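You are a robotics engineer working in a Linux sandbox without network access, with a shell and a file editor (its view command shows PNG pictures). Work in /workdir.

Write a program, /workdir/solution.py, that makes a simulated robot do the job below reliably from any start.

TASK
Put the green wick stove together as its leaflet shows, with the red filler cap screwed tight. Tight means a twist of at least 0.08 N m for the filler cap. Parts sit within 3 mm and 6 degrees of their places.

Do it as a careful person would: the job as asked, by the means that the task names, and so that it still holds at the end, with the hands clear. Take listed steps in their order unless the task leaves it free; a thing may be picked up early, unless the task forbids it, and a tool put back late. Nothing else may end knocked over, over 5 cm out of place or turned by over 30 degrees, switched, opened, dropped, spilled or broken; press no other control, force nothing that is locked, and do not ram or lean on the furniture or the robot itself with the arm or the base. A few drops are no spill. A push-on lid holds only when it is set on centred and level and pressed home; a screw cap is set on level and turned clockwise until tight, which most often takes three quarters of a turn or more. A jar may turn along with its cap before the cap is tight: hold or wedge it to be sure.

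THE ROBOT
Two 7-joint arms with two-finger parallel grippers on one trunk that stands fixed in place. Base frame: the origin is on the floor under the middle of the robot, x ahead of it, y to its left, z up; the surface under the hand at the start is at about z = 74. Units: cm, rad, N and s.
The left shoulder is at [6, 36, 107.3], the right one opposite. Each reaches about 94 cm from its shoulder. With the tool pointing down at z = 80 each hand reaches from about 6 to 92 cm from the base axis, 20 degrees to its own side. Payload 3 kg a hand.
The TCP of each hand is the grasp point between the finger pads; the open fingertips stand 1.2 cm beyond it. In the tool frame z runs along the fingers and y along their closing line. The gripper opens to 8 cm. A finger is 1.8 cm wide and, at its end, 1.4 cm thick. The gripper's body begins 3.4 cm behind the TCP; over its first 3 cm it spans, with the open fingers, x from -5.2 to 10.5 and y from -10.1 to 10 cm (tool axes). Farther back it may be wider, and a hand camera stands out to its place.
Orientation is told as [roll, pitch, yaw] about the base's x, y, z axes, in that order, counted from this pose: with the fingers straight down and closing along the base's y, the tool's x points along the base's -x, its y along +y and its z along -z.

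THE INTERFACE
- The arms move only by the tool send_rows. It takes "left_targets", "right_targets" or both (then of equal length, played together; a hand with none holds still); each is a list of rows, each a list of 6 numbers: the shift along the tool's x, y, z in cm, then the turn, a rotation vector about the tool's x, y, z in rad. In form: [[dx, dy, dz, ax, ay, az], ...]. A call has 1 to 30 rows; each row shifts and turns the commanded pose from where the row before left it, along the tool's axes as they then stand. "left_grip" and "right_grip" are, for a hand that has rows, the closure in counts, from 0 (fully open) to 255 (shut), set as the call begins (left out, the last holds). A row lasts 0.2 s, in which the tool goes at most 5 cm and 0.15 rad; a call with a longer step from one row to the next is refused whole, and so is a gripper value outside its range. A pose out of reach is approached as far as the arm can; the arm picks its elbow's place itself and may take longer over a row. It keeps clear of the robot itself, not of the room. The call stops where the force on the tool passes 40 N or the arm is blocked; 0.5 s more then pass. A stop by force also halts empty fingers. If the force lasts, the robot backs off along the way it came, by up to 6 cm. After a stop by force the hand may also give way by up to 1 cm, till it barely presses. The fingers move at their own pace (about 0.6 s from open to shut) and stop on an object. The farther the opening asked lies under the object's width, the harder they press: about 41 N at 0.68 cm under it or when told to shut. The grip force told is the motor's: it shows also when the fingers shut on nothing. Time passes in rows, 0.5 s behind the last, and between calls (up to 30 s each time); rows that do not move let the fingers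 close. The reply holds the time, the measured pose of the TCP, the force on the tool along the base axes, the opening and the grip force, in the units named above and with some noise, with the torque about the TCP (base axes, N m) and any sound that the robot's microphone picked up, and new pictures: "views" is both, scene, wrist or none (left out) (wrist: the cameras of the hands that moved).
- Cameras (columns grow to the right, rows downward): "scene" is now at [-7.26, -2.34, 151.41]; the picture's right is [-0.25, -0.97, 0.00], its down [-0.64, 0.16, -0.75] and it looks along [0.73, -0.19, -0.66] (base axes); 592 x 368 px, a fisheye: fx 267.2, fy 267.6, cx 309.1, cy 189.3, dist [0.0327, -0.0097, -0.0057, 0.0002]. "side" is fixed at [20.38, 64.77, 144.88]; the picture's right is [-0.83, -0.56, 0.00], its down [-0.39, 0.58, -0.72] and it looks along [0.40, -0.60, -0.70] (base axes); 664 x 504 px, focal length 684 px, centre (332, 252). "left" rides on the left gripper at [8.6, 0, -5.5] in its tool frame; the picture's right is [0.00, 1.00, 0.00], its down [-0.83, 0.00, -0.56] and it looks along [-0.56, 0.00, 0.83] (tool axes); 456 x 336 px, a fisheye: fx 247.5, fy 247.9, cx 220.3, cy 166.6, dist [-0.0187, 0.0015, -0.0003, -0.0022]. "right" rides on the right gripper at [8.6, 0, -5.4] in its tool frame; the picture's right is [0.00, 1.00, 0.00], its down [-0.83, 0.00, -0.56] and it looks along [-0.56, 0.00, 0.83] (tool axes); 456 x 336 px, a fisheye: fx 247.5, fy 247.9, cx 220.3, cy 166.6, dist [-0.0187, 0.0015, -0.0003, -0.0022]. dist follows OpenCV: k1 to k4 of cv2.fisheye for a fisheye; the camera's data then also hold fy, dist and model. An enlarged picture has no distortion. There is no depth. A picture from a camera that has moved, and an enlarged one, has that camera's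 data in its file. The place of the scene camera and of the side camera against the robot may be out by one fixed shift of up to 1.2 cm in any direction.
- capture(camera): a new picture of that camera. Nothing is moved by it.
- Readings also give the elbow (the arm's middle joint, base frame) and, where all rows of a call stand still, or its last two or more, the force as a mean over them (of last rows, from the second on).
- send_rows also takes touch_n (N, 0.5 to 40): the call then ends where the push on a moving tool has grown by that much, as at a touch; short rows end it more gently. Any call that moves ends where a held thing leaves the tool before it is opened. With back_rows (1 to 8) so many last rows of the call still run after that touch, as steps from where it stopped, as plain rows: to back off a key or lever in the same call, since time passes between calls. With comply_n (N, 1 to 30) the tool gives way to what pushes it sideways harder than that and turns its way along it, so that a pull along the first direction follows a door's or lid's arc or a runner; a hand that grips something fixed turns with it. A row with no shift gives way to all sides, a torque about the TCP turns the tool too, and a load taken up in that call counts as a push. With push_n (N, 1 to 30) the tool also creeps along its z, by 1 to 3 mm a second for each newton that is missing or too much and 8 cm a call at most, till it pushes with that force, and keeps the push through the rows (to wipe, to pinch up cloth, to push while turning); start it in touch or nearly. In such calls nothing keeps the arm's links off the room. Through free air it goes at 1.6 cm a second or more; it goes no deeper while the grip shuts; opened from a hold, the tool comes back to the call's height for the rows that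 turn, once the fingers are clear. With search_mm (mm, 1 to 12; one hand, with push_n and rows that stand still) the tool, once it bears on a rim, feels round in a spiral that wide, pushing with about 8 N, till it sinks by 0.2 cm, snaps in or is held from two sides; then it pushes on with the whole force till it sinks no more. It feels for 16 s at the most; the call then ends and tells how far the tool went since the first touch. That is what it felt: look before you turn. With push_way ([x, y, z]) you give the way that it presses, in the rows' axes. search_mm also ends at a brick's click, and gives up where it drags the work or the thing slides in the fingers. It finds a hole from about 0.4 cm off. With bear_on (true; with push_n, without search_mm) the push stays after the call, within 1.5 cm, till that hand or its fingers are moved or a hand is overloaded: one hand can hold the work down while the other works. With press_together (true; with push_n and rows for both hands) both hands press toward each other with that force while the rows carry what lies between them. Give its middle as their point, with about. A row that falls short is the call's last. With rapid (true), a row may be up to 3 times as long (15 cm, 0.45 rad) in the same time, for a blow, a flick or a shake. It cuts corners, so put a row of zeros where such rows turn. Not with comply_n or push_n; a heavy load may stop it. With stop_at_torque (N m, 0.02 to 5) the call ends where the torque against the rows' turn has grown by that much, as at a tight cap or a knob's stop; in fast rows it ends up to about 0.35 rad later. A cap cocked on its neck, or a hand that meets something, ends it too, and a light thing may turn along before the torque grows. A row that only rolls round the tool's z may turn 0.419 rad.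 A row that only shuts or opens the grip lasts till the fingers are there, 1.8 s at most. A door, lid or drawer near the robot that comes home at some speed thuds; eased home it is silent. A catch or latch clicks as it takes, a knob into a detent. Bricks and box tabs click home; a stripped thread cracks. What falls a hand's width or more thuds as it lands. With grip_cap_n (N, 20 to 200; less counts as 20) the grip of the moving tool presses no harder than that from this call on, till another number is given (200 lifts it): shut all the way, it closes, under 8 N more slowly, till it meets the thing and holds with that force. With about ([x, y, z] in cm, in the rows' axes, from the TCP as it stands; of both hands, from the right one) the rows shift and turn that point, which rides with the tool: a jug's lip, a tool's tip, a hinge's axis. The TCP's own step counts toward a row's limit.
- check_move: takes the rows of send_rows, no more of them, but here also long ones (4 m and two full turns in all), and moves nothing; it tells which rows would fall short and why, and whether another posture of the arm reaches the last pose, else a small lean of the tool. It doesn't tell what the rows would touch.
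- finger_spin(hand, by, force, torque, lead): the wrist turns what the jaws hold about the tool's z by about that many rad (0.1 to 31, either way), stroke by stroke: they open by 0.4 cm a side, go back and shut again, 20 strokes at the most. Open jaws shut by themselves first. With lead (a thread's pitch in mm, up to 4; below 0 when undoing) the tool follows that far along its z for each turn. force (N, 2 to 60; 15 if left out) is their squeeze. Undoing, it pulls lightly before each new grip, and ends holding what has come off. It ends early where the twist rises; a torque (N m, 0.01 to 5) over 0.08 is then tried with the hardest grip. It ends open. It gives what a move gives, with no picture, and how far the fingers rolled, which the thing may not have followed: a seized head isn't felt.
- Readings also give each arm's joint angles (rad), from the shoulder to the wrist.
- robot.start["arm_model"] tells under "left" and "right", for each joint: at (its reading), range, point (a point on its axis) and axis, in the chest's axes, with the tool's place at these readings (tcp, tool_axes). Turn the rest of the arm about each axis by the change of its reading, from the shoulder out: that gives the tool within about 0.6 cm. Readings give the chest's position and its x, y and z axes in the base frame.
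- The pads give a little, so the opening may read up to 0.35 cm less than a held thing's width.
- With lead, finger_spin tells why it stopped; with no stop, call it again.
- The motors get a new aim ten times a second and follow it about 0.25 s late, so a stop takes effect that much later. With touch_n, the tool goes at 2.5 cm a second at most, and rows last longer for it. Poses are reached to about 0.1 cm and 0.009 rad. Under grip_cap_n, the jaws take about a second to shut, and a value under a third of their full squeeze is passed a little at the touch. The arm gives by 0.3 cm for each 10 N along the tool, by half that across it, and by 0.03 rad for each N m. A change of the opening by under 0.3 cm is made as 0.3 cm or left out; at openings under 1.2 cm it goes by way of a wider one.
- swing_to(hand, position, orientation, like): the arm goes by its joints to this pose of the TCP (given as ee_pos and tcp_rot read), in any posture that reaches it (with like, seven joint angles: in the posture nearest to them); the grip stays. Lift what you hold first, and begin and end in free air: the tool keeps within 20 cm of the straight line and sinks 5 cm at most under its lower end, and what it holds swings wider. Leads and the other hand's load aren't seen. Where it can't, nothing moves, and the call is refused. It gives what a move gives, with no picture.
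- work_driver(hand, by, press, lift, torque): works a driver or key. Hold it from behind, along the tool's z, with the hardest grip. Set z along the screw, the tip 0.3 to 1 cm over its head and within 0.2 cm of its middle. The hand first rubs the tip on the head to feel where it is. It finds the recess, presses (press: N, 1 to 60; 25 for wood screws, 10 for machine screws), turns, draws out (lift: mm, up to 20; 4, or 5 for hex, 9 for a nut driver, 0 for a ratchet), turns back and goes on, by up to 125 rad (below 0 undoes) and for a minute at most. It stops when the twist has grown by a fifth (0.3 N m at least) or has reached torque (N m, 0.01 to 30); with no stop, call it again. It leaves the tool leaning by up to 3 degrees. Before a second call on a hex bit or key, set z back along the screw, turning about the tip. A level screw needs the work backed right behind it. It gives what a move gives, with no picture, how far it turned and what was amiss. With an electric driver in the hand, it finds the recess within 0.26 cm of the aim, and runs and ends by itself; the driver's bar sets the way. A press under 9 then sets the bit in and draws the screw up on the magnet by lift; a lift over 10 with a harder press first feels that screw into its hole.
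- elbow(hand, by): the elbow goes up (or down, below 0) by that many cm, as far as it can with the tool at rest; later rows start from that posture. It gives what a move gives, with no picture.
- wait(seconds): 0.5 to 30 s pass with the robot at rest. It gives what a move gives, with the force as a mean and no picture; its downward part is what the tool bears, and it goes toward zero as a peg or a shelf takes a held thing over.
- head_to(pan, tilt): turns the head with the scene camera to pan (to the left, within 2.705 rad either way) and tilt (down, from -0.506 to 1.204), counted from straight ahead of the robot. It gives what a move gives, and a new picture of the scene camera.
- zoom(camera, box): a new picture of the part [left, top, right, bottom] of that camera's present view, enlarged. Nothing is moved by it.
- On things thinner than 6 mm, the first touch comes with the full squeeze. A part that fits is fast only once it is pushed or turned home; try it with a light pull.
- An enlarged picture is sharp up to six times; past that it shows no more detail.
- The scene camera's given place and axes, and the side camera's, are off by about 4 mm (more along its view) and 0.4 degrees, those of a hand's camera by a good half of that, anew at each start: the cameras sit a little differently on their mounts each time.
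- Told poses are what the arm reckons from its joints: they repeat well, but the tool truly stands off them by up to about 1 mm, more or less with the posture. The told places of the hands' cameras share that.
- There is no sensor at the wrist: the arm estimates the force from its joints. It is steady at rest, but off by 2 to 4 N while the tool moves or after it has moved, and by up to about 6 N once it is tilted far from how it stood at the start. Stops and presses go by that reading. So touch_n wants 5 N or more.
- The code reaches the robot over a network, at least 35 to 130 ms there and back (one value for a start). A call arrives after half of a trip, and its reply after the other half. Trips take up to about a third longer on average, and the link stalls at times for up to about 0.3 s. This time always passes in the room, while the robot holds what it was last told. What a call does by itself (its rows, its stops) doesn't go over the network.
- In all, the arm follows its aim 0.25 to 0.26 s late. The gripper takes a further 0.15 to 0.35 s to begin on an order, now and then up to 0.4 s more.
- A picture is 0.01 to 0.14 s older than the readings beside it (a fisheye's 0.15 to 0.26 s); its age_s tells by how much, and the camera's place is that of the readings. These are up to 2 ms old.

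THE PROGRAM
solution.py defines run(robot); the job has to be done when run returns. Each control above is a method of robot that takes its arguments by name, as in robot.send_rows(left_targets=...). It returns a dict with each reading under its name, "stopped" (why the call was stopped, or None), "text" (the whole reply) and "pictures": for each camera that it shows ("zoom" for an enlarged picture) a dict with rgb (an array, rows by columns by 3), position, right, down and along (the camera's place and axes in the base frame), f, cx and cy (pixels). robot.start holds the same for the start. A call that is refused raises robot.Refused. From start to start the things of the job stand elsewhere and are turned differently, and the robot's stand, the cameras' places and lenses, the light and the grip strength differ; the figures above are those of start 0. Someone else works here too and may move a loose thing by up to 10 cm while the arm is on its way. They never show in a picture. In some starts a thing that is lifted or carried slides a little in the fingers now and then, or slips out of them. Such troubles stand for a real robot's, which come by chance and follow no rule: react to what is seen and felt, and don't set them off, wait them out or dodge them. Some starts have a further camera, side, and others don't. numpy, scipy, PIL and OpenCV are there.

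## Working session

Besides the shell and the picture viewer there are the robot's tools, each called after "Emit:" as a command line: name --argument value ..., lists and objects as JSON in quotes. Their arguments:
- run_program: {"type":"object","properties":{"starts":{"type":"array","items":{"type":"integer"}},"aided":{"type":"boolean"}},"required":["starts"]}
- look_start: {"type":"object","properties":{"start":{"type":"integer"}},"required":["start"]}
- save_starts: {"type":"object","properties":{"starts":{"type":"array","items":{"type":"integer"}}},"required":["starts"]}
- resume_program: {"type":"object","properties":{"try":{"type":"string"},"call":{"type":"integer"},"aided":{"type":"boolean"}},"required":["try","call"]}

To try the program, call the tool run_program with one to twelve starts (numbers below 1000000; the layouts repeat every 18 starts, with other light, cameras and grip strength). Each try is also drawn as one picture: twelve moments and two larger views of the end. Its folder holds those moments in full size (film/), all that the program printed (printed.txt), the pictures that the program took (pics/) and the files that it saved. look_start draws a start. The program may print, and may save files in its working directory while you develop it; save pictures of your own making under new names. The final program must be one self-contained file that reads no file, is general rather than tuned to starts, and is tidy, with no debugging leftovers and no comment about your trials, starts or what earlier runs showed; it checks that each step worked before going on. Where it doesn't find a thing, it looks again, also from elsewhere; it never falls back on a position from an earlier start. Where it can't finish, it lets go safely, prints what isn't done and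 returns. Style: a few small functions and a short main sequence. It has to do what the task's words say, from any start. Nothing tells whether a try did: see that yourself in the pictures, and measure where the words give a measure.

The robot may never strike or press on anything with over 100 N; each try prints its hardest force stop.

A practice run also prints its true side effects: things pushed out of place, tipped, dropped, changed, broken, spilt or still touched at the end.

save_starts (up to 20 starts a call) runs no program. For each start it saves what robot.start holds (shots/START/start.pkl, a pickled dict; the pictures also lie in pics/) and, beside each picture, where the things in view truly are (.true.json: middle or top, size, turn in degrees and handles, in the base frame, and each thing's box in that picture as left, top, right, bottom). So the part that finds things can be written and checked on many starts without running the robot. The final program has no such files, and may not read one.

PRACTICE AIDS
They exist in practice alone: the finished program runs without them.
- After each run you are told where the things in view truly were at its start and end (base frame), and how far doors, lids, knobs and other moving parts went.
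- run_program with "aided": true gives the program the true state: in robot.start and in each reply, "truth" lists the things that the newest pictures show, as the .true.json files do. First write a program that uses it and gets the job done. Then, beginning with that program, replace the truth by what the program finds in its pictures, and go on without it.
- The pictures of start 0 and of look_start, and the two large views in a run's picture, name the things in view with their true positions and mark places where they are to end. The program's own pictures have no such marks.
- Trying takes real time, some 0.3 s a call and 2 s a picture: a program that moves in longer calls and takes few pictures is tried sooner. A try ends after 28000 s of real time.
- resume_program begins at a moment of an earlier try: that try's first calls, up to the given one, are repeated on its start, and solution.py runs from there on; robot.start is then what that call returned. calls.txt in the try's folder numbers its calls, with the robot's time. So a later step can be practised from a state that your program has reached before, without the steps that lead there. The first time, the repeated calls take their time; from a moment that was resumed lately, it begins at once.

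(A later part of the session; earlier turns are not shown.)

View /tmp/ends.png

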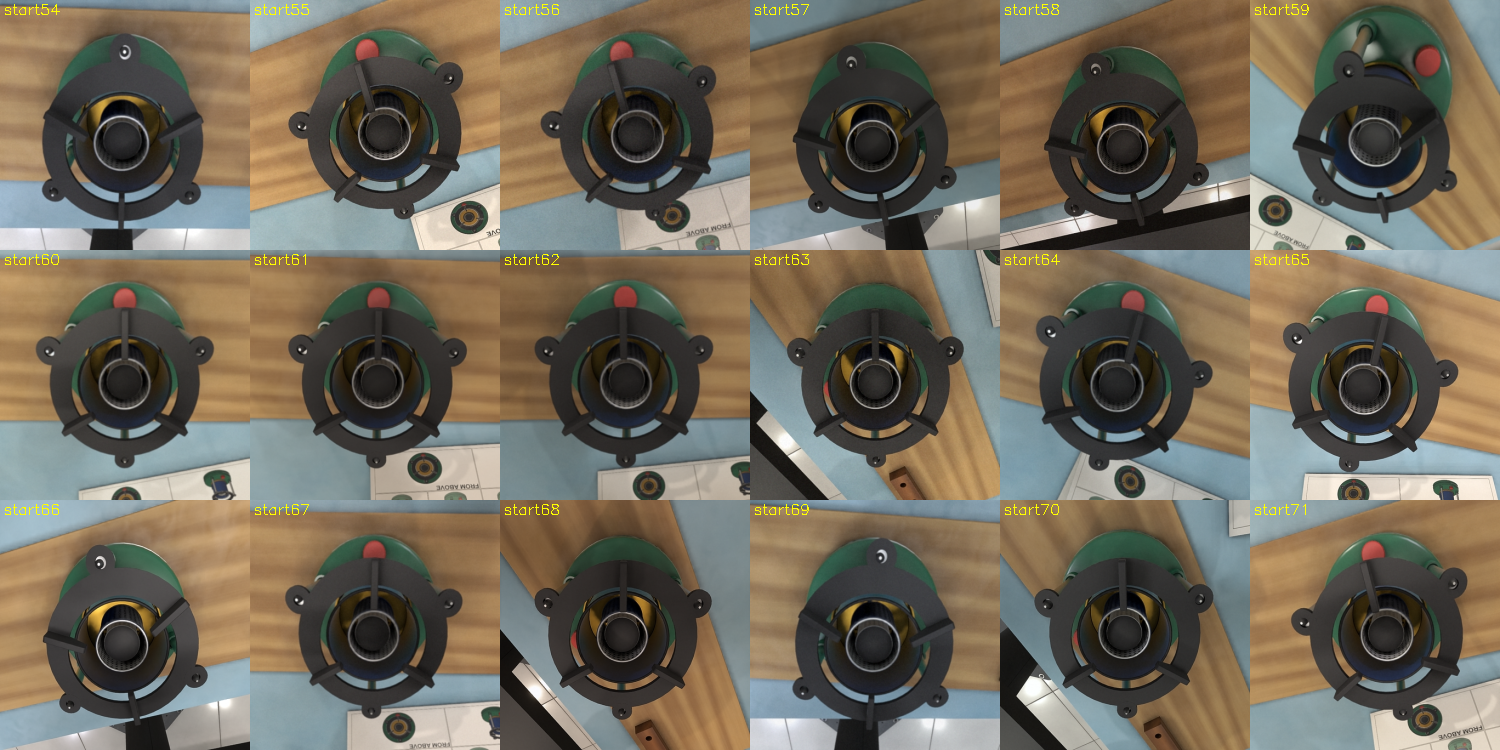

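```bash
cd /workdir && python - <<'E'
import glob,cv2,numpy as np,json
fs=sorted(glob.glob('runs/042_start54/pics/*zoom.png'),key=lambda p:int(p.split('/')[-1].split('_')[0]))
ims=[]
for f in fs:
    n=int(f.split('/')[-1].split('_')[0])
    if 200<n<300:
        im=cv2.resize(cv2.imread(f),(230,230),interpolation=cv2.INTER_AREA); cv2.putText(im,str(n),(3,14),0,.5,(0,255,255),1); ims.append(im)
ims=ims[:24]; ims+=[0*ims[0]]*(-len(ims)%6)
cv2.imwrite('/tmp/t54.png',np.vstack([np.hstack(ims[k:k+6]) for k in range(0,len(ims),6)]))
E
```

```text
(no output)
```

View /tmp/t54.png

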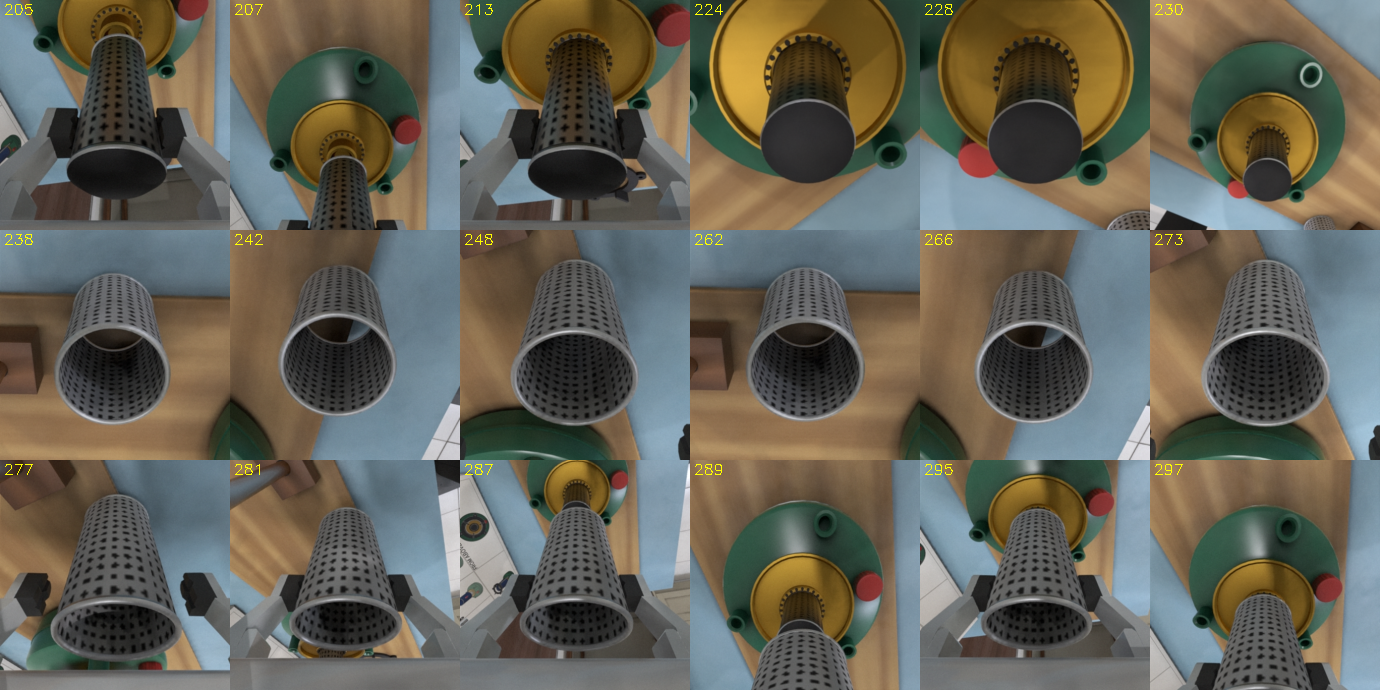

